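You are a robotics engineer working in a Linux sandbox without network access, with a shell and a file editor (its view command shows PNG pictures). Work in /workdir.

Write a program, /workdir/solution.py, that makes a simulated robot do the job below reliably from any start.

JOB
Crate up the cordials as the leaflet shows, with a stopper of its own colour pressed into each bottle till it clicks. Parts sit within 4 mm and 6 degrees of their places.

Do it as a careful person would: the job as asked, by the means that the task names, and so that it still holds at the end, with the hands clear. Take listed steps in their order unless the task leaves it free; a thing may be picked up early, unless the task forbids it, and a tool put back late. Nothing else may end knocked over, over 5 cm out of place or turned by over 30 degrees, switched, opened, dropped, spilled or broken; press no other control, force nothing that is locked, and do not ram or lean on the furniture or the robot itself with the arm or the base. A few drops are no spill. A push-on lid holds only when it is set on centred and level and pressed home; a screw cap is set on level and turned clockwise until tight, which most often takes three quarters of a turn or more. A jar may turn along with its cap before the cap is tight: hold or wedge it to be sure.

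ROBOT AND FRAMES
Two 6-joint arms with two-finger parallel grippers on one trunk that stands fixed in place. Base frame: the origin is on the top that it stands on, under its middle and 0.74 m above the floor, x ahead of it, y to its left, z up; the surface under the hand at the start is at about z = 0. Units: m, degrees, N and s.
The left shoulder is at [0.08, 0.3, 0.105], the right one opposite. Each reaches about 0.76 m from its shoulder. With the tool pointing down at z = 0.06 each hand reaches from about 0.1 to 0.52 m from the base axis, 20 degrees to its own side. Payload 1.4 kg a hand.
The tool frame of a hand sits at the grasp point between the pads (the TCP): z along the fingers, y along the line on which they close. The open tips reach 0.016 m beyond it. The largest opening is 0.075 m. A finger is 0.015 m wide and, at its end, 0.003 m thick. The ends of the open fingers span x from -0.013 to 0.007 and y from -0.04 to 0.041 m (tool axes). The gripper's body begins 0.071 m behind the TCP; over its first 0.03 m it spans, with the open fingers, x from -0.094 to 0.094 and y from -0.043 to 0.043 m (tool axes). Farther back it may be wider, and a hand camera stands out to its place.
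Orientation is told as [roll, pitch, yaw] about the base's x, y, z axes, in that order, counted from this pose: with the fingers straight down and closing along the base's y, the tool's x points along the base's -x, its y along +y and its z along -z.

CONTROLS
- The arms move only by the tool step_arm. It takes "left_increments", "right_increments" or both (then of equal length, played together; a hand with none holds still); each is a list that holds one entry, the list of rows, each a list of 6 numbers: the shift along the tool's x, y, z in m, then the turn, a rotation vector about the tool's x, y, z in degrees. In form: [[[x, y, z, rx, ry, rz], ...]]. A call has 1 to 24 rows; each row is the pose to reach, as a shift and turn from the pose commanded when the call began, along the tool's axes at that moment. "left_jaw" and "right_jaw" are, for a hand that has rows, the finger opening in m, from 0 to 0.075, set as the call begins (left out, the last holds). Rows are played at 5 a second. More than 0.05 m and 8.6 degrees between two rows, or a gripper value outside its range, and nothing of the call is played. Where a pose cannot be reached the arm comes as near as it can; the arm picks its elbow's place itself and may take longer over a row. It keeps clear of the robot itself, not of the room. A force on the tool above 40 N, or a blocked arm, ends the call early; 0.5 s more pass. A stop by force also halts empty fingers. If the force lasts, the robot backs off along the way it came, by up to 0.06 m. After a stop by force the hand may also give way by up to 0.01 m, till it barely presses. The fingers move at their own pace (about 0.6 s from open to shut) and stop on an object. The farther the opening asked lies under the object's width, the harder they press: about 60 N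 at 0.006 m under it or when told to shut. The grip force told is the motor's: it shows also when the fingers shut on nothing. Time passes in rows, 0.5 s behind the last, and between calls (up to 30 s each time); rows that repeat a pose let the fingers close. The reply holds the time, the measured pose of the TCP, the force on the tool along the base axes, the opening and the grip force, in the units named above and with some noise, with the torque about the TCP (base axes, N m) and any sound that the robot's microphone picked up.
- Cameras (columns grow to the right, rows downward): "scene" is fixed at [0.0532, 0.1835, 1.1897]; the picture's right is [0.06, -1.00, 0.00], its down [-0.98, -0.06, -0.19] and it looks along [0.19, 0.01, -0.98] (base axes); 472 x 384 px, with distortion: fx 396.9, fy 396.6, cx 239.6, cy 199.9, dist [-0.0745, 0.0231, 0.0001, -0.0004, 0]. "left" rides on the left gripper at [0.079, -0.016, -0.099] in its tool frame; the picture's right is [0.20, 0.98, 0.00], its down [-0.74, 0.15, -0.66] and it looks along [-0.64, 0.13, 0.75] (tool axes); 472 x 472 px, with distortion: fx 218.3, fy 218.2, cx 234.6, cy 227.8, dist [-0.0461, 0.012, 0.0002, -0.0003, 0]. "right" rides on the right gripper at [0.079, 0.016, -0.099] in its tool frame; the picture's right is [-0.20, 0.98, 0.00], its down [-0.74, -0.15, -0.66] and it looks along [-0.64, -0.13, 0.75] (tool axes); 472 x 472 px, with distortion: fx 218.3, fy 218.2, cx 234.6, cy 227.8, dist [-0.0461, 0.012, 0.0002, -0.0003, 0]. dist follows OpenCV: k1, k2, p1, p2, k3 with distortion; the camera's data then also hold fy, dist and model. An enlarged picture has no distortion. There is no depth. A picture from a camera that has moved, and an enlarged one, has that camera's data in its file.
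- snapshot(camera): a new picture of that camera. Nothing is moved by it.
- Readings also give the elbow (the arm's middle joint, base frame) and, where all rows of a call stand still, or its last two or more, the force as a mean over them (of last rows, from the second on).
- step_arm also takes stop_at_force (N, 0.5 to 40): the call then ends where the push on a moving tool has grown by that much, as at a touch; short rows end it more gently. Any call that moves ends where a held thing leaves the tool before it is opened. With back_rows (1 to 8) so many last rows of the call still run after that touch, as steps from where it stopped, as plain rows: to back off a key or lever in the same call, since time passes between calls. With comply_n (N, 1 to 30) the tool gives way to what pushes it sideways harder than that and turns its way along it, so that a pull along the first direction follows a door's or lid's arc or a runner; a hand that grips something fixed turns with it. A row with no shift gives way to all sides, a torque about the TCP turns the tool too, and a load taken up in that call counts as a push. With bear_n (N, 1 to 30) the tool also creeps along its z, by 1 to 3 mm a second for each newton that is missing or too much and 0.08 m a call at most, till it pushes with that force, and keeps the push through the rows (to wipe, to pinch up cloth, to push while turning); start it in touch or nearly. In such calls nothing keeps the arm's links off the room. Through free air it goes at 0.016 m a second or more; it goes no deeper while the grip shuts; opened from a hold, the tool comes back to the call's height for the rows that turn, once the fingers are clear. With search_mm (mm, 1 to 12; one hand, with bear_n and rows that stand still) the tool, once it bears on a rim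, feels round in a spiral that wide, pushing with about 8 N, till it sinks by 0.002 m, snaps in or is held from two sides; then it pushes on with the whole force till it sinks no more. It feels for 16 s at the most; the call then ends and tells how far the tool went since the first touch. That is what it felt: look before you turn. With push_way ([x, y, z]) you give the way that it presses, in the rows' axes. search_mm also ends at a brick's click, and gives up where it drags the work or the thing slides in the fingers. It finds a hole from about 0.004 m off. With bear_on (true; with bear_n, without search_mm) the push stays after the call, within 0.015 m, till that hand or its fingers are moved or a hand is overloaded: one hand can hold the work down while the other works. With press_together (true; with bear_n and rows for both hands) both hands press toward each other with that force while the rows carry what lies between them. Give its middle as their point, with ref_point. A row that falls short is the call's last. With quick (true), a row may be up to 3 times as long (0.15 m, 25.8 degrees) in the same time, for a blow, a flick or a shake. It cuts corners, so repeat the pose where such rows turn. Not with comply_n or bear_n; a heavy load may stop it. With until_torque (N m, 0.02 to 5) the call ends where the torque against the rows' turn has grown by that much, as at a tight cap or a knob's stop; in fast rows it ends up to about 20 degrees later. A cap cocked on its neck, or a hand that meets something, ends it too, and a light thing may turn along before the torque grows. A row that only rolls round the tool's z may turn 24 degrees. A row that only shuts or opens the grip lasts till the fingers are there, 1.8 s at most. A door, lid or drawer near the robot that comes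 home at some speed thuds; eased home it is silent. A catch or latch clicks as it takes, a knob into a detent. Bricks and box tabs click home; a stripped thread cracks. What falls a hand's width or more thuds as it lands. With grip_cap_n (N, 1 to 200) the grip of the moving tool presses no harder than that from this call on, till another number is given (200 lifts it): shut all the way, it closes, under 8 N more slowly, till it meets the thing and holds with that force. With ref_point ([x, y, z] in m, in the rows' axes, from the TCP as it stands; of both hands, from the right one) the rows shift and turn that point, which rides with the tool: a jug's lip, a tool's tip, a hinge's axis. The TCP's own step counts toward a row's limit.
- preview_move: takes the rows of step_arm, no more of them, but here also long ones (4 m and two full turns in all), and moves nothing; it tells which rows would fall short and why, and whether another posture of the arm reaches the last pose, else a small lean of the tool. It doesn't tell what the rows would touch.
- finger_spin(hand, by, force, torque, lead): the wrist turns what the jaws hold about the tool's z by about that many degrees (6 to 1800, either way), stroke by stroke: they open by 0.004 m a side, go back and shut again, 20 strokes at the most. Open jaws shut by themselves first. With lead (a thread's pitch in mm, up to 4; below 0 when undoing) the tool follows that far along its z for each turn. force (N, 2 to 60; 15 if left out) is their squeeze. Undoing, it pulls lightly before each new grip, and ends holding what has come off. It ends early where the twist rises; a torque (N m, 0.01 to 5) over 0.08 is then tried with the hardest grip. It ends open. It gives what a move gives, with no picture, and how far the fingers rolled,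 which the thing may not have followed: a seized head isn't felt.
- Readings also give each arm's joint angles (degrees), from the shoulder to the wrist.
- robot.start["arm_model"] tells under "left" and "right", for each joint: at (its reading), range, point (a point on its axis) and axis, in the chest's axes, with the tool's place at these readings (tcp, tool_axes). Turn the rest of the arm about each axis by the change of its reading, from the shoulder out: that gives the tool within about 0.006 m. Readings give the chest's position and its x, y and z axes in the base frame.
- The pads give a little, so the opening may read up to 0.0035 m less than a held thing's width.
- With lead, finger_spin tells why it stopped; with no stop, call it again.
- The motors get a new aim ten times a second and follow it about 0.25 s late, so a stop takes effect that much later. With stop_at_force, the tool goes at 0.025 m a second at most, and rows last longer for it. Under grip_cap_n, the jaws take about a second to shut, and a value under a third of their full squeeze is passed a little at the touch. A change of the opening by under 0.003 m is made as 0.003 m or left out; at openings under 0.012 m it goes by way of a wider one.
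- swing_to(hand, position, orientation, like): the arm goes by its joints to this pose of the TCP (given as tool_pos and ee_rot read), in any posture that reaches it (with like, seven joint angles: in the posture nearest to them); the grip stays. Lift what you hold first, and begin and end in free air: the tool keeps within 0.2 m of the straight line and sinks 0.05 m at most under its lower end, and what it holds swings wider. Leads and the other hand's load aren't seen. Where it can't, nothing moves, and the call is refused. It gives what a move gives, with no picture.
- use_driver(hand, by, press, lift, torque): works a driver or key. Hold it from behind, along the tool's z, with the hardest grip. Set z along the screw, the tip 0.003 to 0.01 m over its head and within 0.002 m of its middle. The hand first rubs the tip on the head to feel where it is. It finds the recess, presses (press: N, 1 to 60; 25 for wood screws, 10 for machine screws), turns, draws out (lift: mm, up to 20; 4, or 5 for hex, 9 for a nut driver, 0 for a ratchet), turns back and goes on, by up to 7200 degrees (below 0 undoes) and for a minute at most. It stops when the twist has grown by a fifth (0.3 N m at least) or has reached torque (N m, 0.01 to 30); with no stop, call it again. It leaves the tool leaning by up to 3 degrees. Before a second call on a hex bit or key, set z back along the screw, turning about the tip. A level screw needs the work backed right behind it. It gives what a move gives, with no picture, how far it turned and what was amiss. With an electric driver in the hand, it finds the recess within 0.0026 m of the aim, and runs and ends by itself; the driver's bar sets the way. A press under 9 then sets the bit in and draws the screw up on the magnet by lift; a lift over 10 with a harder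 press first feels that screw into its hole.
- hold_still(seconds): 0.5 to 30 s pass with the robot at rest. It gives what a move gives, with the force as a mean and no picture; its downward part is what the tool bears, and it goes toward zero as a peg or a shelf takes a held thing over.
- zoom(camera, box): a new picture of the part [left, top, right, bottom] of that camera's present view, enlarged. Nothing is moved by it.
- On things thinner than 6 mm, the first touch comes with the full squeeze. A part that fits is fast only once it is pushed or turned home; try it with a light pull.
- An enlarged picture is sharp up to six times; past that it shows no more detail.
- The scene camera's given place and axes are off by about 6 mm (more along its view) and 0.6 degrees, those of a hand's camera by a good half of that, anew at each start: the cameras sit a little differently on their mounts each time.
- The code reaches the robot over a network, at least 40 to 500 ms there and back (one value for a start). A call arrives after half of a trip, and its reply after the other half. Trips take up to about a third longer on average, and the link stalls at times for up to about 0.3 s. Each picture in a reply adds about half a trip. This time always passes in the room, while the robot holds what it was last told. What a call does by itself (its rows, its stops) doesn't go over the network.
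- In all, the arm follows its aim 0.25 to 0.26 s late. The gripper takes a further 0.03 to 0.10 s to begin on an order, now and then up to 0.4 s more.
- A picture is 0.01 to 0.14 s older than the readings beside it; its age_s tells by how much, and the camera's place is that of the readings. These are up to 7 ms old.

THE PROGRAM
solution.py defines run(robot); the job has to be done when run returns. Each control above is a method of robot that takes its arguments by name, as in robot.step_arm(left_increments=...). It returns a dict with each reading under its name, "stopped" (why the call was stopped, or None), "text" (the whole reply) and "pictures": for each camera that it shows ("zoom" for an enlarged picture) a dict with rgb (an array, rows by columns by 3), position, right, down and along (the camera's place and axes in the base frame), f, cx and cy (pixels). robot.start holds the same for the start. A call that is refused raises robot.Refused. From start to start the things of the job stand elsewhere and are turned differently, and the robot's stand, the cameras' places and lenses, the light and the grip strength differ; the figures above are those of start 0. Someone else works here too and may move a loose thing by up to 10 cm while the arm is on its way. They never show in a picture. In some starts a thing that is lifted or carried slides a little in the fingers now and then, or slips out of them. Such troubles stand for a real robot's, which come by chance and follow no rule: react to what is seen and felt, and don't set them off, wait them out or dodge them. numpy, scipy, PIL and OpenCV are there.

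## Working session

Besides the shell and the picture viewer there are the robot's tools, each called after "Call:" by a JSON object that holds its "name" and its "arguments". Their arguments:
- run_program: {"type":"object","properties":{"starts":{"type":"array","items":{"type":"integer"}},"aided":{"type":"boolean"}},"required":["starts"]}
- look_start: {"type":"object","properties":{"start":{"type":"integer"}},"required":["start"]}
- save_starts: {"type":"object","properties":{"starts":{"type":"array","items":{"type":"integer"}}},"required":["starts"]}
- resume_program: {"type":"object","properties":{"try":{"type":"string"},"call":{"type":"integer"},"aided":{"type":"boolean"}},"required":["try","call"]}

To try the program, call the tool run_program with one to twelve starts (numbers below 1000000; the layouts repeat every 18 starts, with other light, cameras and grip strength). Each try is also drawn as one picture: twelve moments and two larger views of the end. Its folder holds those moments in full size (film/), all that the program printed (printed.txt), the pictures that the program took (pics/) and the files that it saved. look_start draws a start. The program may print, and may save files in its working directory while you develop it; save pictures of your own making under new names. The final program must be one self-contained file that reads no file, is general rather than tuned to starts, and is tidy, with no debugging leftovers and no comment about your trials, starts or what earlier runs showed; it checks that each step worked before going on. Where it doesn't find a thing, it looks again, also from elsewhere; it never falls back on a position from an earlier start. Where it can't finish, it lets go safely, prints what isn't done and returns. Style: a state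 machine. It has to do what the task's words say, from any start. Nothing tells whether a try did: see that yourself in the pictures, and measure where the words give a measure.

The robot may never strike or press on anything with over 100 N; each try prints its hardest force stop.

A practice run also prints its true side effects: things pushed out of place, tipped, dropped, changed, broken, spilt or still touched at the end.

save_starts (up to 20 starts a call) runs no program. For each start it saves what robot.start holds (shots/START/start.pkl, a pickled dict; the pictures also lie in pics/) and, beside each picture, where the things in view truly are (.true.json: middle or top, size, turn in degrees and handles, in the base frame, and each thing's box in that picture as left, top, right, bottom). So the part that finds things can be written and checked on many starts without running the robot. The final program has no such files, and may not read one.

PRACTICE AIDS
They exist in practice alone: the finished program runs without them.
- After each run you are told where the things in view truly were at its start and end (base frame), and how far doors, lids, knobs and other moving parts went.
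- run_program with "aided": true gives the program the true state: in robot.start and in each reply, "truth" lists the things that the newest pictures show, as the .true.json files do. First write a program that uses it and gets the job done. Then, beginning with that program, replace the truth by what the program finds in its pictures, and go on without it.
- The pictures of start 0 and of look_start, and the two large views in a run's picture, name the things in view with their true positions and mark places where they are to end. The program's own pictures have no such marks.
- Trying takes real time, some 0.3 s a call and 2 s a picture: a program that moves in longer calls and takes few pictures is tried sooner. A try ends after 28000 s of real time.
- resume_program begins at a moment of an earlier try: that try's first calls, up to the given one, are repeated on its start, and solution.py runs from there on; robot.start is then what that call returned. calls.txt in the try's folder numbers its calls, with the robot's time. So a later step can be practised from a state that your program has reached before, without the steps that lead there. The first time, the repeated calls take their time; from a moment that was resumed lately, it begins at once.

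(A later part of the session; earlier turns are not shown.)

```bash
cd /workdir; cat src/look.py
```

```text
from survey import *

# ---------------------------------------------------------------- getting about and looking

HOME = np.radians([0, -15, -25, -15, 0, 0])
ABOVE_BOTTLES, ABOVE_ALL = 0.2, 0.29


def sample_points(thing):
    """A few points spread over a thing's outside."""
    corners = np.concatenate([solid.corners for solid in thing.shape.solids])
    return apply(thing.pose, corners[::max(len(corners) // 12, 1)])


def trust_in(thing, fits):
    """The trust in each sample of a thing and of what rides on it (of all things, for None) in some fits."""
    outlines = [outline for fit in fits for part, outline in fit.items() if thing is None or part.rides_on(thing)]
    return np.concatenate([outline.trust for outline in outlines] + [[0]])


def merit_of(trust):
    return (trust - 0.25).sum()


def clearly_better(trust, other):
    return merit_of(trust) > max(1.2 * merit_of(other), 0) + 3


def misfits(thing, fits, least):
    """Whether much of a thing is in sight, and yet its edges are not where they should be."""
    trust = trust_in(thing, fits)
    return len(trust) > 40 and trust.mean() < least


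class Pilot:
    """Takes the arms from place to place through free air."""

    def __init__(self, rig):
        self.rig = rig

    def space(self, arm, floor=0.0, robot_balls=None):
        things = [thing for thing in self.rig.known() if not (arm.load and thing.rides_on(arm.load))]
        robot_balls = np.r_[self.rig.stand_balls(), self.rig.other(arm).balls()] if robot_balls is None else robot_balls
        return Space(arm, things, robot_balls, self.rig.FAR_X, floor)

    def ascent(self, arm, q, height):
        """Postures from q straight up, the tool leaning out as far as it must, till the hand is above a height."""
        space, T, path, extra = self.space(arm), forward(arm.foot.value, q), [q], 0.0
        while (arm_balls(link_frames(space.foot, path[-1]), arm.on_tool())[BASE_COUNT:] @ [0, 0, 1, -1]).min() < height:
            T, leans = lifted(T, 0.02), extra + np.arange(0, 14) * DEG
            Q = space.solve(pose(T[:3, 3]) @ turn(2, q[0]) @ turn(1, -leans) @ turn(2, -q[0]) @ pose(R=T[:3, :3]))
            if np.isnan(Q).all():
                break
            k = np.isnan(Q[:, 0]).argmin()
            extra = leans[k]
            path.append(Q[k])

    def rise(self, arm):
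        """Lifts a hand clear of all that may stand on the table, before any of it is known."""
        path = self.ascent(arm, arm.joints, ABOVE_ALL)
        if len(path) > 1:
            arm.follow(path, 0.02)

    def overhead(self, arm, q):
        """A posture over q that is clear of the bottles, as far as there is room."""
        path = self.ascent(arm, q, ABOVE_BOTTLES)
        room = self.space(arm).clearance(path, arm.on_tool())
        return path[np.flatnonzero(room >= min(room[0], 0.02))[-1]]

    def route(self, arm, q, jaw=None, floor=0.0):
        upright = arm.load.place.value[:3, :3] @ arm.load.pose[2, :3] if arm.load and self.keeps_level(arm, q) else None
        for margin, effort in ((0.025, 60), (0.014, 300), (0.009, 700))[:2 if floor else 3]:
            router = Router(self.space(arm, floor), arm.on_tool(jaw or 0.0), self.rig.rng, upright, margin)
            path = router.route(arm.joints, q, effort)
            if path is not None:
                return path
            upright = upright if arm.load and arm.load.kind == "bottle" else None
        return None

    @staticmethod
    def keeps_level(arm, q):
        """Whether what the arm holds is to stay as it is against the vertical."""
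        return forward(arm.foot.value, q)[2, :3] @ arm.pose[2, :3] > np.cos(12 * DEG)

    def go(self, arm, q, jaw=None):
        """Takes an arm to a posture. The other one steps aside where it bars the way."""
        path, other = self.route(arm, q, jaw), self.rig.other(arm)
        if path is None and other.load is None:
            aside = self.route(other, HOME + np.eye(6)[0] * SIDE[other.hand] * 50 * DEG)
            if aside is not None:
                other.follow(aside)
                path = self.route(arm, q, jaw)
        if path is None:
            raise Trouble(f"the {arm.hand} arm finds no free way")
        arm.follow(path, 0.025 if arm.load else 0.04, jaw)
        if arm.distance_to(forward(arm.foot.value, q)) > 0.02:
            arm.regain()
            raise Trouble(f"the {arm.hand} arm has not arrived")

    def climb(self, arm):
        """Takes an empty hand straight up over the bottles, as far as there is room."""
        path = self.ascent(arm, arm.joints, ABOVE_BOTTLES)
        room = self.space(arm).clearance(path, arm.on_tool())
        path = path[:(room < min(room[0], 0.008) - 0.001).argmax() or None]
        if len(path) > 1:
            arm.follow(path, 0.04)

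    def fly(self, arm, q, jaw=None):
        self.climb(arm)
        self.go(arm, q, jaw)


class Lookout:
    """Puts the cameras where they see what matters, and holds the belief against their pictures."""
    ENOUGH_FIXES = 5  # a fix is a picture from a hand that fits the known things, and so tells the errors of its arm

    def __init__(self, rig, pilot, survey):
        self.rig, self.pilot, self.survey = rig, pilot, survey
        self.fixes = dict.fromkeys(HANDS, 0)

    def high_postures(self, arm, floor, count, robot_balls=None):
        """Free postures at random."""
        Q = self.rig.rng.uniform([-115, -60, -55, -100, -50, -80], [115, 70, 45, -8, 50, 80], (count, 6)) * DEG
        Q[:, 0] = Q[:, 0] * 0.85 - 15 * DEG * SIDE[arm.hand]
        Q[:, 3] = np.clip(self.rig.rng.uniform(-75, 25, count) * DEG - Q[:, 1] - Q[:, 2], -120 * DEG, -8 * DEG)
        space = self.pilot.space(arm, floor, robot_balls)
        return Q[(space.slack(Q) > 0) & (space.clearance(Q, hand_balls(arm.hand, OPEN)) >= space.NEAR)]

    def shade(self, arm, Q, X):
        """For each posture: which points the arm would hide from the scene camera."""
        balls = arm_balls(link_frames(arm.foot.value, Q), PALM_BALLS[::3] + [0, 0, 0, 0.025])
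        return np.array([behind_balls(self.rig.scene.value[:3, 3], X, b) for b in balls])

    def sight(self, arm, Q, X, balls):
        """For each posture: how near its camera would see each point, as one over the distance."""
        lens = self.rig.lenses[arm.hand]
        own = moved_balls(inv(arm.mount.value), finger_balls(OPEN)[::2] * [1, 1, 1, 1.5])
        cameras, seen = forward(arm.foot.value, Q) @ arm.mount.value, []
        for C, Y in zip(cameras, apply(inv(cameras), X)):
            ok = (Y[:, 2] > 0.12) & lens.shows(lens.project(Y), 25)
            if ok.any():
                ok[ok] = ~behind_balls(np.zeros(3), Y[ok], own) & ~behind_balls(C[:3, 3], X[ok], balls)
            seen.append(ok / np.maximum(norm(Y), 0.25))
        return np.array(seen)

    def uncover(self, arm):
        """Moves an arm to where it hides the least from the scene camera."""
        grid = np.meshgrid(range(-120, 121, 15), (-45, -30, -15, 0), (-40, -20, 0, 20))
        swivel, shoulder, elbow = (angles.ravel() * DEG for angles in grid)
        Q = np.c_[swivel, shoulder, elbow, np.clip(-60 * DEG - shoulder - elbow, -2, -0.15), np.zeros((len(swivel), 2))]
        Q = Q[self.pilot.space(arm, ABOVE_ALL - 0.02).clearance(Q, arm.on_tool()) > 0.025]
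        if len(Q):
            hides = self.shade(arm, Q, TABLE_POINTS) @ self.survey.chances / self.survey.chances.sum()
            best = Q[np.argsort(hides + 0.01 * travel(Q - arm.joints))[:4]]
            routes = (self.pilot.route(arm, q, floor=self.floor) for q in best)
            path = next((path for path in routes if path is not None), None)
            if path is not None:
                arm.follow(path, 0.04)

    @property
    def floor(self):
        """The height over which no thing can be in the way that has not been found."""
        return (ABOVE_BOTTLES if self.survey.leaflet.found else ABOVE_ALL - 0.02) - 0.02

    def tour(self, arm, count):
        """Looks at the table from postures that are unlike each other, which also tells the errors of the arm."""
        rig, survey = self.rig, self.survey
        Q = self.high_postures(arm, self.floor + 0.02, 4000)
        apart, balls = np.full(len(Q), 1.0), rig.other(arm).balls()
        for _ in range(count if len(Q) else 0):
            things = [thing for thing in rig.known() if thing.kind not in ("leaflet", "rack")]
            X, weights = [thing.middle for thing in things], [1 + 4 * (thing in survey.unproven) for thing in things]
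            if survey.missing():
                X += list(TABLE_POINTS[rig.rng.choice(len(TABLE_POINTS), 30, p=survey.chances / survey.chances.sum())])
                weights += [0.5 if self.fixes[arm.hand] < 3 else 2] * 30
            worth = self.sight(arm, Q, np.array(X), balls) @ weights
            k = np.argmax(np.sqrt(worth / (worth.max() + 1e-9)) * apart - 0.05 * travel(Q - arm.joints))
            apart = np.minimum(apart, norm((Q - Q[k]) * [0.8, 0.8, 0.8, 0.8, 1, 0.7]))
            path = self.pilot.route(arm, Q[k], floor=self.floor)
            if path is not None:
                arm.follow(path, 0.04)
                paints = self.watch(rig.picture(arm.hand), arm.hand)
                if paints and survey.missing():
                    survey.search(paints)

    def hunt(self):
        """Looks for all that is missing, with the scene camera and with those of the free hands."""
        survey, arms = self.survey, [arm for arm in self.rig.arms.values() if not arm.load]
        sought = set(survey.missing())
        for attempt in range(5):
            if attempt == 3:
                survey.refuted.clear()
            for step in (self.pilot.climb, self.uncover):
                for arm in arms:
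                    step(arm)
            survey.search(self.watch(survey.whole_scene(), "scene"))
            for arm in arms:
                calibrated = self.fixes[arm.hand] >= self.ENOUGH_FIXES
                if not calibrated or survey.missing() or survey.unproven and attempt:
                    self.tour(arm, 3 if calibrated else 7)
            for thing in survey.loose():
                if thing.found and thing in sought and survey.likenesses(thing):
                    self.check(thing)
                if thing.flavour and thing in survey.unproven and attempt == 1:
                    survey.lose(thing)
            sought, doubted = set(survey.missing()), survey.unproven.intersection(survey.loose())
            if not sought and min(self.fixes.values()) >= self.ENOUGH_FIXES and (attempt or not doubted):
                return

    def stand_by(self, arm, busy, X, also):
        """Posts an arm clear of the other one's busy postures, with its camera on the points X."""
        other, stand = self.rig.other(arm), self.rig.stand_balls()
        balls = arm_balls(link_frames(other.foot.value, busy), PALM_BALLS[::3] + [0, 0, 0, 0.025])
        Q = self.high_postures(arm, ABOVE_BOTTLES - 0.02, 2500, stand)
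        if self.pilot.space(arm, ABOVE_BOTTLES - 0.04, stand).clearance(arm.joints[None], arm.on_tool())[0] > 0.015:
            Q = np.r_[[arm.joints], Q]
        if not len(Q):
            raise Trouble(f"the {arm.hand} arm finds no room")
        own = arm_balls(link_frames(arm.foot.value, Q), hand_balls(arm.hand, OPEN)[::4])[:, FIXED_COUNT:]
        gaps = np.min([ball_gaps(own, posed).min(1) for posed in balls], 0) + 0.015 * (travel(Q - arm.joints) < 0.001)
        Q = Q[gaps >= min(0.075, gaps.max() - 0.008)]
        rays = unit(X.mean(0) - (forward(arm.foot.value, Q) @ arm.mount.value)[:, :3, 3])
        across = norm(np.cross(rays, unit(X.mean(0) - self.rig.scene.value[:3, 3])))
        worth = np.sqrt(self.sight(arm, Q, X, balls[-1]).mean(1) / 3) * (0.4 + 0.6 * across) * (rays[:, 2] < -0.2)
        Q, worth = Q[worth >= np.sort(worth)[-80:][0]], worth[worth >= np.sort(worth)[-80:][0]]
        worth -= self.shade(arm, Q, X).mean(1) + 0.3 * self.shade(arm, Q, also).mean(1)
        q = Q[np.argmax(worth + 0.15 * (travel(Q - arm.joints) < 0.001))]
        if travel(q - arm.joints) > 0.001:
            self.pilot.fly(arm, q, OPEN)

    def verdict(self, thing, outlines, paints):
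        """Whether a view bears a thing's pose out (1), gainsays it (-1) or can't tell (0)."""
        def judged(value, low, high):
            return int(value > high) - int(value < low)

        parts, votes = [thing] if thing.flavour else self.survey.family(thing), 0
        for part in parts:
            if part.flavour:
                seen, match = paints.agreement(part, self.rig.known(), self.rig.balls())
                samples = len(outlines[part].edge) if part in outlines else 0
                edges = np.clip(3 * (outlines[part].support - 0.3), -0.4, 0.6) if samples > 25 else 0
                if seen > 0.25:
                    votes += judged(match + edges, -0.2, 0.2)
                elif part is thing and samples > 40:
                    votes += judged(edges, -0.35, 0.1)
        wood = np.concatenate([outlines[part].trust for part in parts if part in outlines and not part.flavour] + [[]])
        return int(np.sign(votes + (2 * judged(wood.mean(), 0.3, 0.45) if len(wood) > 15 else 0)))

    def watch(self, view, camera):
        """Holds the loose things against a wide view. Returns its paints, unless the camera could not be placed."""
        rig, survey, saved = self.rig, self.survey, self.rig.belief.save()
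        outlines, paints = rig.fit(view), Paints(view, rig)
        verdicts = {thing: self.verdict(thing, outlines, paints) for thing in survey.loose() if thing.found}
        if camera in HANDS and sum(verdicts.values()) < (2 if self.fixes[camera] < 3 else 0):
            rig.belief.restore(saved)
            paints = None
            if self.fixes[camera] < self.ENOUGH_FIXES:
                return None
        elif camera in HANDS:
            self.fixes[camera] += 1
            survey.unproven -= {thing for thing, verdict in verdicts.items() if verdict > 0}
        for thing, verdict in verdicts.items():
            if verdict < 0 and not survey.often_lost(thing):
                self.check(thing)
        return paints

    def check(self, thing):
        """Takes a closer look at a loose thing, and loses it where that does not bear it out."""
        verdicts = self.look([thing], [name for name in CAMERAS if self.fixes.get(name, 1)], thorough=True)[thing]
        if min(verdicts, default=0) < 0 and sum(verdicts) < (thing in self.survey.unproven):
            self.survey.lose(thing)

    def all_in_place(self, cameras):
        """Whether the loose things still are where they were."""
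        missing = len(self.survey.missing())
        for name in cameras:
            self.watch(self.rig.picture(name), name)
        return len(self.survey.missing()) == missing

    def close_views(self, things, cameras, X):
        """Enlarged views of the points X, from those cameras that would show any of the things."""
        rig, views = self.rig, []
        parts = [part for thing in things for part in self.survey.family(thing)]
        for name in cameras:
            lens = rig.lenses[name]
            ahead = X[apply(inv(lens.camera()[0]), X)[:, 2] > 0.03]
            shown = [len(Outline(lens, part, rig.known(), rig.balls()).edge) for part in parts]
            if len(ahead) and max(shown, default=0) >= 6:
                views.append(rig.picture_of(name, (ahead[:, None] + corners(*[(-0.014, 0.014)] * 3)).reshape(-1, 3)))
        return views

    def better_pose(self, thing, views, fits, thorough):
        """A pose, beyond the doubt that there was, which the views bear out clearly better; or None."""
        trust = trust_in(thing, fits)
        guesses = [(T, 0.3) for T in self.survey.likenesses(thing)] if thorough else []
        held = thing.bearer in self.rig.arms.values()
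        if held and thing.kind == "stopper" and len(views) > 1 and trust.mean() < 0.68:
            guesses += [(T, 0.2) for T in self.survey.depths(thing)]
        if held and trust.mean() < (0.5 if thing.flavour else 0.66):
            guesses += [(thing.pose, scale) for scale in (1, 1.5, 2, 3)]
            guesses += [(T, 1) for T in self.survey.slides(thing) if trust.mean() < 0.35]
        elif trust.mean() < 0.6:
            guesses += [(thing.pose, 1)]
        trials = [self.survey.trial(thing, T, scale, views) for T, scale in guesses]
        best, T = max(trials, key=lambda trial: merit_of(trial[0]), default=(trust, None))
        return T if clearly_better(best, trust) else None

    def refined_fits(self, things, views, thorough):
        """Fits the belief to some views, and tries other poses for the things that do not fit well."""
        rig = self.rig
        saved, fits = rig.belief.save(), [rig.fit(view) for view in views]
        for thing in things:
            T = self.better_pose(thing, views, fits, thorough)
            if T is not None:
                fitted, T = rig.belief.save(), inv(thing.bearer.pose) @ T if thing.bearer else T
                rig.belief.restore(saved)
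                self.survey.suppose(thing, thing.bearer.pose @ T if thing.bearer else T, 0.5)
                supposed, refits = rig.belief.save(), [rig.fit(view) for view in views]
                if merit_of(trust_in(thing, refits)) > merit_of(trust_in(thing, fits)):
                    saved, fits = supposed, refits
                else:
                    rig.belief.restore(fitted)
        return fits

    def look(self, things, cameras, X=None, thorough=False, strict=False):
        """Fits the belief to enlarged pictures of some things. Returns the verdicts on each and on what bears it.

        In a strict look it is not enough that the first thing is about there: its edges have to fit, too.
        """
        rig, X = self.rig, np.concatenate([sample_points(thing) for thing in things]) if X is None else X
        views, first = self.close_views(things, cameras, X), things[0]
        things = list(dict.fromkeys([thing.root for thing in things] + things))
        for thing in things:
            thing.loosen(0.15)
        saved, fits = rig.belief.save(), self.refined_fits(things, views, thorough)
        if any(misfits(thing, fits, 0.42) for thing in things):  # an arm may be farther off than was thought
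            fitted = rig.belief.save()
            rig.belief.restore(saved)
            for arm in rig.arms.values():
                arm.wobble.loosen(10 * arm.WOBBLE)
            refits = self.refined_fits(things, views, thorough)
            if clearly_better(trust_in(None, refits), trust_in(None, fits)):
                fits = refits
            else:
                rig.belief.restore(fitted)
        paints = [Paints(view, rig) for view in views]
        verdicts = {thing: [self.verdict(thing, *shown) for shown in zip(fits, paints)] for thing in things}
        return {**verdicts, first: [-1]} if strict and misfits(first, fits, 0.3) else verdicts
```

```bash
cd /workdir; cat src/plan.py; cat src/rig.py
```

```text
from look import *

# ---------------------------------------------------------------- choosing how to move a thing

HOVER = 0.035
NO_WAY = 30  # the price that stands for a move that can't be made


class Hold:
    """A way to hold a thing: a point of it, which lies so far down the pads, and the lean of the tool against it."""

    def __init__(self, point, depth, lean, width, gap, price=0.0, heading=0, roll=0):
        self.point, self.width, self.opening = np.array(point, float), width, min(width + 2 * gap, OPEN)
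        self.tool = tool_pose(point, heading * DEG, lean * DEG) @ turn(0, roll * DEG) @ pose((-PAD_MIDDLE, 0, -depth))
        self.price, self.presses = price + (min(abs(lean), 60) / 45) ** 2, abs(lean) < 56


def holds_for(thing):
    """The holds of a thing, and the turns about its own z that leave it the same."""
    shape, leans = thing.shape, (-40, -25, -12, 0, 10, 20, 28, 36, 44, 52, 60)
    if isinstance(shape, Crate):
        walls = [((0, s * 0.061, 0.074), 0.008, 0) for s in (-1, 1)]
        walls += [((s * 0.0915, y, 0.074), 0.01, 90) for s in (-1, 1) for y in (-0.028, 0.028)]
        return [Hold(point, -0.002, lean, width, 0.01, 0, heading + flip)
                for point, width, heading in walls for flip in (0, 180) for lean in leans], np.zeros(1)
    if isinstance(shape, Divider):
        places = (0, -0.058, 0.058) if shape.half > 0.07 else (-0.022, 0.022, -0.034, 0.034)
        return [Hold((x, 0, shape.height - down), 0, lean, 0.004, 0.009, 12 * abs(x))
                for x in places for down in (0.006, 0.02) for lean in leans], np.array([0, np.pi])
    if isinstance(shape, Bottle):
        holds = [Hold((0, 0, 0.153), 0, lean, 0.028, 0.014) for lean in leans + (70, 80)]
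        holds += [Hold((0, 0, 0.085), 0.002, lean, 0.052, 0.012, 1) for lean in (-75, 55, 64, 73, 90, 105, 120)]
    else:
        holds = [Hold((0, 0, 0.0145), FINGER_END - 0.007, 0, 0.029, 0.007, 4, roll=roll) for roll in (-90, 90)]
        for lean in leans + (-55, -70, -90, -110, -122, -135, -155, 70, 80, 90, 102, 115, 128, 140, 155, 180):
            beyond = 0.007 * abs(np.cos(lean * DEG)) + 0.01 * abs(np.sin(lean * DEG))
            height = shape.plug + 0.0005 + beyond if abs(lean) <= 60 else 0.022 if abs(lean) < 120 else 0.026 - beyond
            holds.append(Hold((0, 0, height), FINGER_END - 0.007, lean, 0.03, 0.011))
    return holds, np.arange(36) * np.pi / 18


class Spot:
    """A pose for a thing, counted from what bears it there. On its way down the thing meets guides at the entries."""

    def __init__(self, local, bearer=None, entries=(0.014,), price=0.0):
        self.local, self.bearer, self.entries, self.price = local, bearer, entries, price
        self.rise = entries[0] + 0.006

    @property
    def pose(self):
        return self.bearer.pose @ self.local if self.bearer else self.local

    @property
    def in_neck(self):
        return self.bearer is not None and self.bearer.kind == "bottle"


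def spot_of(thing):
    """The spot where a thing is now."""
    in_crate = thing.bearer is not None and thing.bearer.kind == "crate"
    return Spot(thing.place.value, thing.bearer, (Divider.height if in_crate else 0.015,))


class Leg:
    """One arm takes a thing from one spot to another. At each, the hold is turned about the thing's z."""
    MOST_FAILURES = 3

    def __init__(self, thing, way, source, target, turns, price):
        self.thing, (self.arm, self.hold), self.source, self.target = thing, way, source, target
        self.taking, self.setting, self.price = *turn(2, turns), price
        self.slant, self.planned, self.failures = np.eye(4), source.pose, 0

    @property
    def retreats(self):
        """Whether the leg has failed so often that the thing is only to be set down somewhere."""
        return self.failures >= self.MOST_FAILURES

    @property
    def slide(self):
        """How far the held thing has moved between the pads."""
        return norm(apply(self.hold.tool @ self.thing.place.value, self.hold.point) - self.hold.point)

    @property
    def finishes(self):
        """A stopper that is held at a steep lean is only set in. It is pressed in a second leg."""
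        return not self.target.in_neck or self.hold.presses or self.source.in_neck


def price_of(leg):
    return leg.price if leg else NO_WAY


class Planner:
    """Finds the cheapest chain of legs that brings a thing to its goal, by way of free spots on the table."""
    LEG_PRICE = 3.0

    def __init__(self, rig, thing, to_come=()):
        self.rig, self.thing = rig, thing
        self.holds, self.spins = holds_for(thing)
        self.others = [other for other in rig.known() if not other.rides_on(thing)]
        self.spaces = {arm: Space(arm, self.others, rig.fixed_balls(arm), rig.FAR_X) for arm in rig.arms.values()}
        for space in self.spaces.values():
            space.obstacles += to_come

    @cached_property
    def ways(self):
        return [(arm, hold) for arm in self.spaces for hold in self.holds if self.fits(arm, hold)]

    def fits(self, arm, hold):
        """Whether the palm keeps off the held thing, and the whole hand off what rides on that."""
        balls = moved_balls(self.thing.pose @ hold.tool, hand_balls(arm.hand, hold.opening))
        palm = balls[:len(PALM_BALLS) + len(CAMERA_BALLS)]
        return all(part.gap(palm if part is self.thing else balls) > 0.003
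                   for part in self.rig.known() if part.rides_on(self.thing))

    def own_price(self, arm, hold):
        """A way of holding costs more for each failure with one like it."""
        return hold.price + 1.5 * sum(arm is tried and np.abs(hold.tool - like.tool).max() < 0.22
                                      for tried, like in self.thing.failed_ways)

    def prices(self, arm, hold, spot):
        """The price of having the tool at a spot, for each turn of the hold about the thing."""
        space, tools = self.spaces[arm], spot.pose @ turn(2, self.spins) @ hold.tool
        again = self.LEG_PRICE * (1 + (self.thing.bearer is spot.bearer)) * (spot.in_neck and not hold.presses)
        Q = space.solve(lifted(tools[:, None], np.array([0, 0.3, 1]) * max(spot.rise, HOVER)))
        prices, ok = np.full(len(tools), np.inf), ~np.isnan(Q).any((1, 2))
        if ok.any():
            Q = Q[ok]
            room = space.clearance(Q.reshape(-1, 6), hand_balls(arm.hand, hold.opening)).reshape(-1, 3).min(1)
            strain = np.maximum(1 - space.slack(Q).min(1) / (12 * DEG), 0) ** 2
            awkward = 0.5 * Q[:, 0, 4] ** 2 + 0.1 * Q[:, 0, 5] ** 2
            prices[ok] = np.where(room > 0.001, 4 * np.maximum(1 - room / 0.014, 0) ** 2 + 4 * strain + awkward, np.inf)
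        return prices + again

    def table(self, spot):
        """Prices for each way of holding (rows) and each turn (columns)."""
        return np.array([self.prices(*way, spot) for way in self.ways])

    def room(self, T):
        """How near the thing would come to any other at this pose."""
        balls = moved_balls(T, self.thing.shape.balls)
        return min(other.gap(balls) for other in self.others)

    def free_spots(self, count, halts):
        """Spots on the table with room about them."""
        rng, spots = self.rig.rng, []
        sides = np.clip([other.middle[1] for other in self.others] + [-0.38, 0.38], -0.5, 0.5)
        holders = [other for other in self.others if other.kind in ("crate", "rack")]
        for _ in range(40 * count if halts else 0):
            T = flat_pose(rng.uniform(0.14, 0.52), rng.uniform(sides.min(), sides.max()), rng.uniform(-np.pi, np.pi))
            T = T @ halts[len(spots) % len(halts)]
            room = self.room(T)
            if room > 0.025 and all(norm((holder.pose - T)[:2, 3]) >= 0.1 for holder in holders):
                spots.append(Spot(T, price=self.LEG_PRICE + 2 * max(1 - room / 0.07, 0)))
            if len(spots) == count:
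                break
        return spots

    def first_leg(self, goal):
        """The first leg of the cheapest chain, or None. Its price is that of the whole chain."""
        source, spots, tables = spot_of(self.thing), [goal], [self.table(goal)]
        if np.isinf(tables[0]).all():
            return None
        start, own = self.table(source), np.array([self.own_price(*way) for way in self.ways])
        halts = self.thing.shape.halts(source.pose[2, 2])
        for batch in range(5):
            least = np.array([table.min(1) for table in tables])
            onward = np.r_[0, np.full(len(spots) - 1, np.inf)]
            for _ in range(3):
                by_way = (least + onward[:, None]).min(0) + own
                onward[1:] = (least + by_way).min(1)[1:] + [spot.price for spot in spots[1:]]
            totals = start.min(1) + own + least + onward[:, None]
            if totals.min() < 5 + 3 * batch or not halts or np.isinf(start).all():
                break
            more = self.free_spots(12, halts)
            spots, tables = spots + more, tables + [self.table(spot) for spot in more]
        if np.isinf(totals.min()):
            return None
        k, way = np.unravel_index(totals.argmin(), totals.shape)
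        turns = self.spins[[start[way].argmin(), tables[k][way].argmin()]]
        return Leg(self.thing, self.ways[way], source, spots[k], turns, totals.min())

    def redirect(self, leg, spots):
        """Aims a leg at the cheapest of these spots, for the thing as it truly lies in the fingers.

        Where it must, the thing comes down a little aslant. Returns whether there is a way.
        """
        hold, tool, angles, prices = copy(leg.hold), inv(self.thing.place.value), (0, 2, -2, 4, -4), []
        slants = [pose(R=rot(tool[:3, 1] * angle * DEG)) for angle in angles]
        for angle, slant in zip(angles, slants):
            hold.tool = slant @ tool
            prices.append([self.prices(leg.arm, hold, spot) + spot.price + 1.5 * abs(angle) for spot in spots])
        if np.isinf(prices).all():
            return False
        i, k, spin = np.unravel_index(np.argmin(prices), np.shape(prices))
        leg.target, leg.setting, leg.slant = spots[k], turn(2, self.spins[spin]), slants[i]
        return True
from space import *

# ---------------------------------------------------------------- driving the arms


class Trouble(Exception):
    """A step did not work as meant."""


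class Drive(Arm):
    """Moves an arm. A joint trails its aim by its friction, so the aim runs that far ahead of where it should be."""
    FRICTION = np.radians([0.14, 0.18, 0.26, 0.15, 0.24, 0.22])
    FRICTION_PER_TORQUE = np.radians([0, 0.05, 0.05, 0.24, 0.24, 0.24])
    STIFFNESS = np.array([80, 80, 80, 10, 10, 10.0])

    def __init__(self, rig, hand):
        super().__init__(rig.belief, hand, rig.robot.start)
        self.rig, self.aim, self.way, self.bias = rig, self.reading.copy(), np.zeros(6), np.zeros(6)
        self.held_width = 0.0

    def read(self, reply):
        T = pose(reply[self.hand + "_tool_pos"], from_rpy(reply[self.hand + "_ee_rot"]))
        q = inverse(self.nominal_foot, T)
        if np.isnan(q).any():
            q = np.radians((np.delete(reply[self.hand + "_joint angles"], 2) - READING_ZERO) * READING_SIGN[self.hand])
        self.take_reading(q)
        self.jaw = reply[self.hand + "_grip_width"]

    @property
    def lost_load(self):
        return self.load is not None and self.jaw < 0.45 * self.held_width

    def sag(self, q):
        """How far the aim must lie off a reading to bear the load and to push."""
        return -self.load_torques(link_frames(self.nominal_foot, q + self.zero.value)) / self.STIFFNESS

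    def aim_for(self, q):
        friction = self.FRICTION + self.FRICTION_PER_TORQUE * np.abs(self.torques(q))
        return np.clip(q + self.sag(q) + self.bias + self.way * friction, LOWEST, HIGHEST)

    def send(self, aims, jaw=None):
        """Plays one row for each aim."""
        while len(aims):
            poses = inv(forward(self.nominal_foot, self.aim)) @ forward(self.nominal_foot, np.array(aims[:24]))
            rows = [untwist(T) for T in poses]
            count = next((k for k, row in enumerate(rows) if norm(row[3:]) > 2.4), len(rows))
            rows = [[float(v) for v in np.r_[row[:3], row[3:] / DEG]] for row in rows[:count]]
            grip = {} if jaw is None else {self.hand + "_jaw": float(jaw)}
            for aim in aims[:count]:
                rest = aims[count - 1] - aim
                self.trail = np.where(np.abs(rest) > 1.5 * DEG, np.sign(rest), self.trail)
            reply = self.rig.call("step_arm", **{self.hand + "_increments": [rows]}, **grip)
            self.aim, aims, jaw = aims[count - 1], aims[count:], None
            if reply["stopped"] or "out of reach" in reply["text"]:
                for arm in self.rig.arms.values():
                    if arm is self or f"{arm.hand} hand" in str(reply["stopped"]):
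                        arm.regain()
                raise Trouble(f"the {self.hand} arm was stopped")
            if self.lost_load:
                raise Trouble(f"the {self.load.name} has slipped out")

    def regain(self):
        """Makes the aim known again after a stop, by sending the arm to where it is."""
        self.aim, self.way, self.bias, self.push = self.reading, np.zeros(6), np.zeros(6), 0.0
        aim = np.clip(self.reading + self.sag(self.reading) * (not self.lost_load), LOWEST, HIGHEST)
        T, like = forward(self.nominal_foot, aim), aim / DEG * READING_SIGN[self.hand] + READING_ZERO
        self.rig.call("swing_to", hand=self.hand, position=[float(v) for v in T[:3, 3]], orientation=to_rpy(T[:3, :3]),
                      like=[float(v) for v in np.insert(like, 2, 0)])
        self.aim = aim

    def follow(self, path, stride=0.035, jaw=None, learn=0.5, push=None):
        """Goes along a path of true postures, gently at both ends, while the downward push changes to a new value."""
        push = self.push if push is None else push
        lengths = np.r_[0, np.cumsum(np.maximum(travel(np.diff(path, axis=0)), 1e-9))]
        count = int(np.ceil(max(lengths[-1] / stride + 0.5, abs(push - self.push) / 3)))
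        shares = np.convolve(np.ones(count), [0.25, 0.5, 0.25]) if count > 1 else np.array([0.7, 0.3])
        marks = np.unique(np.r_[np.cumsum(shares) / shares.sum() * lengths[-1], lengths[1:-1]])
        postures = np.array([np.interp(marks, lengths, joint) for joint in np.transpose(path)]).T
        aims, last = [], self.reading
        for joints, self.push in zip(postures, np.interp(marks, lengths[[0, -1]], [self.push, push])):
            q = self.unbent(joints)
            moves = np.abs(q - last) > 0.04 * DEG
            self.way, last = np.where(moves, np.sign(q - last), self.way), np.where(moves, q, last)
            aims.append(self.aim_for(q))
        aims, self.push = self.within_row_limits(aims), push
        self.send(aims + aims[-1:], jaw)
        self.bias = self.bias + learn * np.clip(q - self.reading, -0.7 * DEG, 0.7 * DEG)

    def pulse(self, T, peak):
        """Pushes down ever harder at a pose and eases off again, all in one call."""
        joints, ramp, aims = self.posture_for(T), np.linspace(self.push, peak, 12), []
        if np.isnan(joints).any():
            joints = self.joints
        for self.push in np.r_[ramp[1:], peak, ramp[::-1]]:
            aims.append(self.aim_for(self.unbent(joints)))
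        self.send(self.within_row_limits(aims))

    def within_row_limits(self, aims):
        rows, last = [], self.aim
        for aim in aims:
            step = untwist(inv(forward(self.nominal_foot, last)) @ forward(self.nominal_foot, aim))
            rows += list(np.linspace(last, aim, int(max(norm(step[:3]) / 0.045, norm(step[3:]) / (7.5 * DEG))) + 2)[1:])
            last = aim
        return rows

    def posture_for(self, T):
        return inverse(self.foot.value, T @ inv(self.wobble.value))

    def glide(self, T, stride=0.012, **options):
        """Takes the tool along a straight line to a pose."""
        start = self.pose
        step = untwist(inv(start) @ T)
        shares = np.linspace(0, 1, int(norm(step[:3]) / 0.02) + 2)
        path = self.posture_for(start @ np.array([twist(step * share) for share in shares]))
        if np.isnan(path).any():
            raise Trouble(f"the {self.hand} arm is too short")
        self.follow(path, stride, **options)

    def miss(self, T, points):
        """How far points that ride on the tool are from where they would be with the tool at T."""
        return apply(self.pose, points) - apply(T, points)

    def distance_to(self, T):
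        return norm((self.pose - T)[:3, 3])

    def settle(self, T, points=np.zeros((1, 3)), tolerance=0.0008):
        """Corrects the aim till these points on the tool are about where they should be. Height counts for less."""
        for leeway in (1, 1, 1, 1.3, 1.7, 2.2, 3):
            if norm(self.miss(T, points) * [1, 1, 0.4]).max() < tolerance * leeway:
                break
            self.glide(T)

    def grip(self, jaw):
        self.send([self.aim] * 5, jaw)

    def let_go(self, jaw):
        """Opens the fingers, once what they hold bears its own weight."""
        if self.load and not self.lost_load:
            self.glide(self.pose, learn=0, push=9.81 * self.load.shape.mass)
        self.load, self.push = None, 0.0
        self.grip(jaw)

    def on_tool(self, jaw=0.0):
        """Balls of the hand, as open as it is or is to be, and of what it holds."""
        balls = hand_balls(self.hand, max(jaw, self.jaw))
        return np.r_[balls, moved_balls(self.load.place.value, self.load.shape.balls)] if self.load else balls


class Rig:
    """The robot: both arms, the cameras, and the things that they have found."""
    FAR_X = 0.78

    def __init__(self, robot):
        self.robot, self.belief, self.rng = robot, Belief(), np.random.default_rng(0)
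        self.arms = {hand: Drive(self, hand) for hand in HANDS}
        self.lenses = {name: View(robot.start["pictures"][name], None) for name in CAMERAS}
        self.scene = Estimate(self.belief, camera_pose(robot.start["pictures"]["scene"]),
                              np.array([0.006, 0.006, 0.01, 0.011, 0.011, 0.011]))
        for name, lens in self.lenses.items():
            lens.rgb, lens.camera = None, self.arms[name].camera if name in HANDS else self.scene.mounted
        self.things, self.heard, self.woods = [], "", {}

    def call(self, name, **arguments):
        """Calls a control of the robot, and takes in its readings and what it has heard."""
        try:
            reply = getattr(self.robot, name)(**arguments)
        except self.robot.Refused as refusal:
            raise Trouble(f"{name} was refused: {refusal}") from refusal
        if "left_tool_pos" in reply:
            for arm in self.arms.values():
                arm.read(reply)
        self.heard += str(reply.get("heard") or "")
        return reply

    def stand_balls(self):
        shift = np.mean([(arm.foot.value - arm.nominal_foot)[:, 3] for arm in self.arms.values()], 0)
        feet = [moved_balls(arm.foot.value, FOOT_BALLS) for arm in self.arms.values()]
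        return np.concatenate([POLE_BALLS + shift] + feet)

    def balls(self):
        """The whole robot as it may hide things, with room for the corners of the links."""
        arms = np.array([arm.balls() for arm in self.arms.values()])
        arms[:, FIXED_COUNT + 1:LINK_COUNT, 3] += 0.015
        return np.r_[arms.reshape(-1, 4), self.stand_balls()]

    def fixed_balls(self, arm):
        """The parts of the robot that are in an arm's way wherever the other arm is."""
        return np.r_[self.stand_balls(), self.other(arm).balls()[:len(LINK_BALLS[0])]]

    def other(self, arm):
        return self.arms[OTHER[arm.hand]]

    def known(self):
        return [thing for thing in self.things if thing.known]

    def picture(self, name, middle=None, half=None):
        """A view from a camera: whole, or enlarged about a pixel."""
        lens = self.lenses[name]
        if middle is None:
            picture = self.call("snapshot", camera=name)["pictures"][name]
        else:
            half = np.clip(half, lens.size[0] / 12, lens.size[0] / 2) * lens.size / lens.size[0]
            middle = np.clip(middle, half, lens.size - half)
            frame = [int(round(v)) for v in np.r_[middle - half, middle + half]]
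            picture = self.call("zoom", camera=name, box=frame)["pictures"]["zoom"]
        if name in HANDS:
            arm = self.arms[name]
            q = inverse(arm.nominal_foot, camera_pose(picture) @ inv(arm.nominal_mount))
            arm.take_reading(np.where(np.isnan(q), arm.reading, q))
        return View(picture, lens.camera)

    def picture_of(self, name, points):
        """A view from a camera, enlarged to just hold these points."""
        lens = self.lenses[name]
        uv = np.clip(lens.pixels(points), 0, lens.size)
        least = lens.size[0] / 2 * lens.focal[0] / norm(points.mean(0) - lens.camera()[0][:3, 3]) / 4000
        half = max(((uv.max(0) - uv.min(0)) * lens.size[0] / lens.size).max() / 2 + 4, least)
        if half > lens.size[0] * 0.42:
            return self.picture(name)
        return self.picture(name, (uv.max(0) + uv.min(0)) / 2, half)

    def fit(self, view, wanted=None, search=True):
        """Fits the belief to a view. Returns the outline of each thing that it shows."""
        wanted = wanted or [thing for thing in self.known() if thing.kind not in ("leaflet", "rack")]
        outlines = fit_view(self.belief, view, wanted, self.known(), self.balls, self.rng, search)
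        return {outline.thing: outline for outline in outlines}
```

```bash
cd /workdir; cat src/belief.py; cat build.py; cat tmp/ed1.py
```

```text
from shapes import *

# ---------------------------------------------------------------- what is believed
# One Kalman filter holds the errors of the arms and cameras and the poses of all things.


class Belief:
    """The joint covariance of all estimates."""
    SIZE = 210

    def __init__(self):
        self.covariance, self.estimates = np.zeros((self.SIZE, self.SIZE)), []

    def values(self):
        return [e.value for e in self.estimates]

    def shift(self, values, change):
        """Sets every estimate to its entry in values plus its part of the change."""
        for e, value in zip(self.estimates, values):
            e.value = value + change[e.rows] if value.ndim == 1 else value @ twist(change[e.rows])

    def save(self):
        return self.values(), self.covariance.copy()

    def restore(self, saved):
        self.covariance = saved[1].copy()
        self.shift(saved[0], np.zeros(self.SIZE))


class Estimate:
    """Six numbers of the filter: a vector, or a pose whose error is counted in its own frame."""

    def __init__(self, belief, value, sigmas):
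        self.belief, self.rows = belief, slice(6 * len(belief.estimates), 6 * len(belief.estimates) + 6)
        belief.estimates.append(self)
        self.reset(value, sigmas)

    def fade(self, kept):
        self.belief.covariance[self.rows] *= kept
        self.belief.covariance[:, self.rows] *= kept

    def loosen(self, sigmas, frame=np.eye(4)):
        A = adjoint(frame) * sigmas
        self.belief.covariance[self.rows, self.rows] += A @ A.T

    def reset(self, value, sigmas, frame=np.eye(4)):
        self.value = np.array(value, float)
        self.fade(0)
        self.loosen(sigmas, frame)

    def mounted(self, T=np.eye(4), jacobian=None):
        """This pose on top of another, and how it moves (in the base frame) with the filter's errors."""
        T = T @ self.value
        jacobian = np.zeros((6, Belief.SIZE)) if jacobian is None else jacobian.copy()
        jacobian[:, self.rows] += adjoint(T)
        return T, jacobian


class Thing:
    """A thing of the job. Its pose is counted from what bears it: the table (None), another thing or an arm."""

    def __init__(self, belief, kind, shape, flavour=None):
        self.kind, self.shape, self.flavour = kind, shape, flavour
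        self.name = f"{flavour} {kind}" if flavour else kind
        self.place, self.bearer = Estimate(belief, np.eye(4), 0), None
        self.found, self.seated, self.failed_ways = False, False, []

    @property
    def known(self):
        return self.found and (self.bearer is None or self.bearer.known)

    @property
    def root(self):
        return self.bearer.root if isinstance(self.bearer, Thing) else self

    def rides_on(self, other):
        return self is other or isinstance(self.bearer, Thing) and self.bearer.rides_on(other)

    def frame(self):
        return self.place.mounted(*self.bearer.frame()) if self.bearer else self.place.mounted()

    @property
    def pose(self):
        return self.bearer.pose @ self.place.value if self.bearer else self.place.value

    @property
    def middle(self):
        return apply(self.pose, UP * self.shape.height / 2)

    def gap(self, balls):
        return (self.shape.distance(apply(inv(self.pose), balls[:, :3])) - balls[:, 3]).min()

    def put(self, T, sigmas, bearer=None, about=None):
        """Takes a new pose; the sigmas are counted in the frame `about`, else level, where the thing rests."""
        about = pose(apply(T, UP * self.shape.height / 2 * (T[2, 2] < 0.9))) if about is None else about
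        self.place.reset(inv(bearer.pose) @ T if bearer else T, sigmas, inv(T) @ about)
        self.bearer, self.found = bearer, True

    def seat(self, height):
        """From now on the thing is taken to stand upright at this height on what bears it."""
        x, y, _ = apply(self.place.value, UP * self.shape.height / 2)
        self.put(self.bearer.pose @ flat_pose(x, y, yaw_of(self.place.value), height), 0, self.bearer)
        self.seated = True
        self.loosen(0.7)

    def loosen(self, scale):
        """Allows for a shift that was not seen: a slide in the fingers, play in its place, a push over the table."""
        frame = self.pose
        if isinstance(self.bearer, Arm):
            frame, sigmas = self.bearer.pose, spread([0.004, 0.0003, 0.004], np.radians([0.7, 6, 0.7]))
        elif self.seated:
            sigmas = spread([0.0015, 0.0015, 0], np.radians([0, 0, 1]))
        elif self.bearer:
            sigmas = spread([0.0015, 0.0015, 0.003], np.radians([2, 2, 1]))
        elif frame[2, 2] > 0.9:
            sigmas = spread([0.008, 0.008, 0], np.radians([0, 0, 4]))
        else:
            frame, sigmas = pose(self.middle), spread([0.008, 0.008, 0.0005], np.radians([3, 3, 15]))
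        self.place.loosen(sigmas * scale, inv(self.pose) @ frame)


class Arm:
    """Where an arm truly is, given what its motors read.

    The errors are the place of its foot, the zeros of its joints, their flex under load and their play, a small
    wobble that changes with the posture, and the mount of its camera.
    """
    FLEX = np.radians([0, 0.03, 0.19, 0.25, 0.9, 0])
    PLAY = np.radians([0.13, 0.02, 0.01, 0.02, 0.05, 0.08])
    WOBBLE = spread(0.0004, 0.08 * DEG)
    known = True

    def __init__(self, belief, hand, start):
        self.hand, self.nominal_foot = hand, flat_pose(0.06, 0.3 * SIDE[hand])
        tool = pose(start[hand + "_tool_pos"], from_rpy(start[hand + "_ee_rot"]))
        self.nominal_mount = inv(tool) @ camera_pose(start["pictures"][hand])
        self.foot = Estimate(belief, self.nominal_foot, np.array([0.006, 0.006, 0.003, 0.012, 0.012, 0.002]))
        self.zero = Estimate(belief, np.zeros(6), np.radians([1.5, 1.5, 2, 2.5, 3, 2.5]))
        self.flex = Estimate(belief, self.FLEX, self.FLEX * 0.5)
        self.play = Estimate(belief, self.PLAY, self.PLAY * 0.4)
        self.wobble = Estimate(belief, np.eye(4), self.WOBBLE)
        self.mount = Estimate(belief, self.nominal_mount, spread(0.0035, 0.35 * DEG))
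        self.reading, self.trail = inverse(self.nominal_foot, tool), np.zeros(6)
        self.jaw, self.load, self.push = start[hand + "_grip_width"], None, 0.0

    def take_reading(self, q):
        change = q - self.reading
        self.trail = np.clip(self.trail + change / self.PLAY, -1, 1)
        kept = np.exp(-np.abs(change).max() / 0.3)
        self.wobble.value = twist(untwist(self.wobble.value) * kept)
        self.wobble.fade(kept)
        self.wobble.loosen(self.WOBBLE * np.sqrt(1 - kept ** 2))
        self.reading = q

    def load_torques(self, frames):
        """Torques from the weight of what is held, and from pushing it straight down on to something."""
        if self.load is None:
            return np.zeros(6)
        middle = apply(frames[6] @ self.load.place.value, UP * self.load.shape.height * 0.4)
        pads = apply(frames[6], (PAD_MIDDLE, 0, 0.009 * (self.load.kind == "stopper")))
        weight = joint_torques(frames, middle, -9.81 * self.load.shape.mass * UP)
        return weight + joint_torques(frames, pads, self.push * UP)

    def torques(self, q):
        frames = link_frames(self.nominal_foot, q + self.zero.value)
        return weight_torques(frames) + self.load_torques(frames)

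    def bent(self, q):
        """The true joint angles at a reading."""
        return q + self.zero.value + self.flex.value * self.torques(q) - self.play.value * self.trail

    def unbent(self, joints):
        """The reading at which the true joint angles are these."""
        q = joints - self.zero.value
        return q + joints - self.bent(q)

    @property
    def joints(self):
        return self.bent(self.reading)

    @property
    def pose(self):
        return forward(self.foot.value, self.joints) @ self.wobble.value

    def frame(self):
        foot, jacobian = self.foot.mounted()
        frames = link_frames(foot, self.joints)
        twists = joint_twists(frames)
        jacobian[:, self.zero.rows] = twists
        jacobian[:, self.flex.rows] = twists * self.torques(self.reading)
        jacobian[:, self.play.rows] = -twists * self.trail
        return self.wobble.mounted(frames[6], jacobian)

    def balls(self):
        frames = link_frames(self.foot.value, self.joints)
        frames[6] = frames[6] @ self.wobble.value
        return arm_balls(frames, hand_balls(self.hand, self.jaw))

    def camera(self):
        return self.mount.mounted(*self.frame())


def camera_pose(picture):
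    return pose(picture["position"], orthonormal(np.array([picture[k] for k in ("right", "down", "along")]).T))
import sys,re
mods=sys.argv[1].split(',') if len(sys.argv)>1 and sys.argv[1] else None
order='geom kin shapes belief vision space rig survey look plan job'.split()
files=[f'src/{m}.py' for m in (mods or order)]+sys.argv[2:]
out=''
for f in files:
    s=open(f).read()
    s=re.sub(r'^from (%s) import \*\n+'%'|'.join(order),'',s,flags=re.M)
    out+=('\n\n' if out else '')+s.strip('\n')+'\n'
open('solution.py','w').write(out); print(len(out.splitlines()),'lines')
import re
def sub(fn,a,b,n=1):
    s=open(fn).read(); assert s.count(a)>=1,(fn,a); assert n==0 or s.count(a)==n,(fn,a,s.count(a)); open(fn,'w').write(s.replace(a,b))
if __name__=='__main__':
    sub('src/shapes.py','0.074, 0.01, 0.123','0.074, 0.008, 0.123')
    sub('src/shapes.py','pitch, row, mass = 0.059, 0.0295, 0.3','pitch, row, mass = 0.059, 0.0295, 0.0')
    sub('src/shapes.py','mass, body, neck, lip = 0.25, 0.026, 0.013, 0.0142','mass = 0.38')
    sub('src/shapes.py','mass, plug, head = 0.008, 0.015, 0.015','mass, plug = 0.008, 0.015')
    f='src/belief.py'
    sub(f,'''else value @ twist(change[e.rows])

''','''else value @ twist(change[e.rows])

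    def save(self):
        return self.values(), self.covariance.copy()

    def restore(self, saved):
        self.covariance = saved[1].copy()
        self.shift(saved[0], np.zeros(self.SIZE))

''')
    sub(f,'''        self.bearer, self.found = bearer, True

''','''        self.bearer, self.found = bearer, True

    def loosen(self, scale):
        """Allows for a shift that was not seen: a slide in the fingers, play in its place, a push over the table."""
        frame = self.pose
        if isinstance(self.bearer, Arm):
            frame, sigmas = self.bearer.pose, spread([0.004, 0.0003, 0.004], np.radians([0.7, 6, 0.7]))
        elif self.bearer:
            sigmas = spread([0.0015, 0.0015, 0.003], np.radians([2, 2, 1]))
        elif frame[2, 2] > 0.9:
            sigmas = spread([0.008, 0.008, 0], np.radians([0, 0, 4]))
        else:
            frame, sigmas = pose(self.middle), spread([0.008, 0.008, 0.0005], np.radians([3, 3, 15]))
        self.place.loosen(sigmas * scale, inv(self.pose) @ frame)

''')
    sub(f,'''    def rides_on(self, other):''','''    @property
    def root(self):
        return self.bearer.root if isinstance(self.bearer, Thing) else self

    def rides_on(self, other):''')
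    sub(f,'self.jaw, self.load, self.payload = start[hand + "_grip_width"], None, 0.0','self.jaw, self.load, self.push = start[hand + "_grip_width"], None, 0.0')
    sub(f,'''    def payload_torques(self, frames):
        if self.load is None:
            return np.zeros(6)
        middle = apply(frames[6] @ self.load.place.value, UP * self.load.shape.height * 0.4)
        return joint_torques(frames, middle, -9.81 * self.load.shape.mass * UP)

    def torques(self, q):
        frames = link_frames(self.nominal_foot, q + self.zero.value)
        return weight_torques(frames) + self.payload_torques(frames)
''','''    def load_torques(self, frames):
        """Torques from the weight of what is held, and from pushing it straight down on to something."""
        if self.load is None:
            return np.zeros(6)
        middle = apply(frames[6] @ self.load.place.value, UP * self.load.shape.height * 0.4)
        return joint_torques(frames, middle, (self.push - 9.81 * self.load.shape.mass) * UP)

    def torques(self, q):
        frames = link_frames(self.nominal_foot, q + self.zero.value)
        return weight_torques(frames) + self.load_torques(frames)
''')
```

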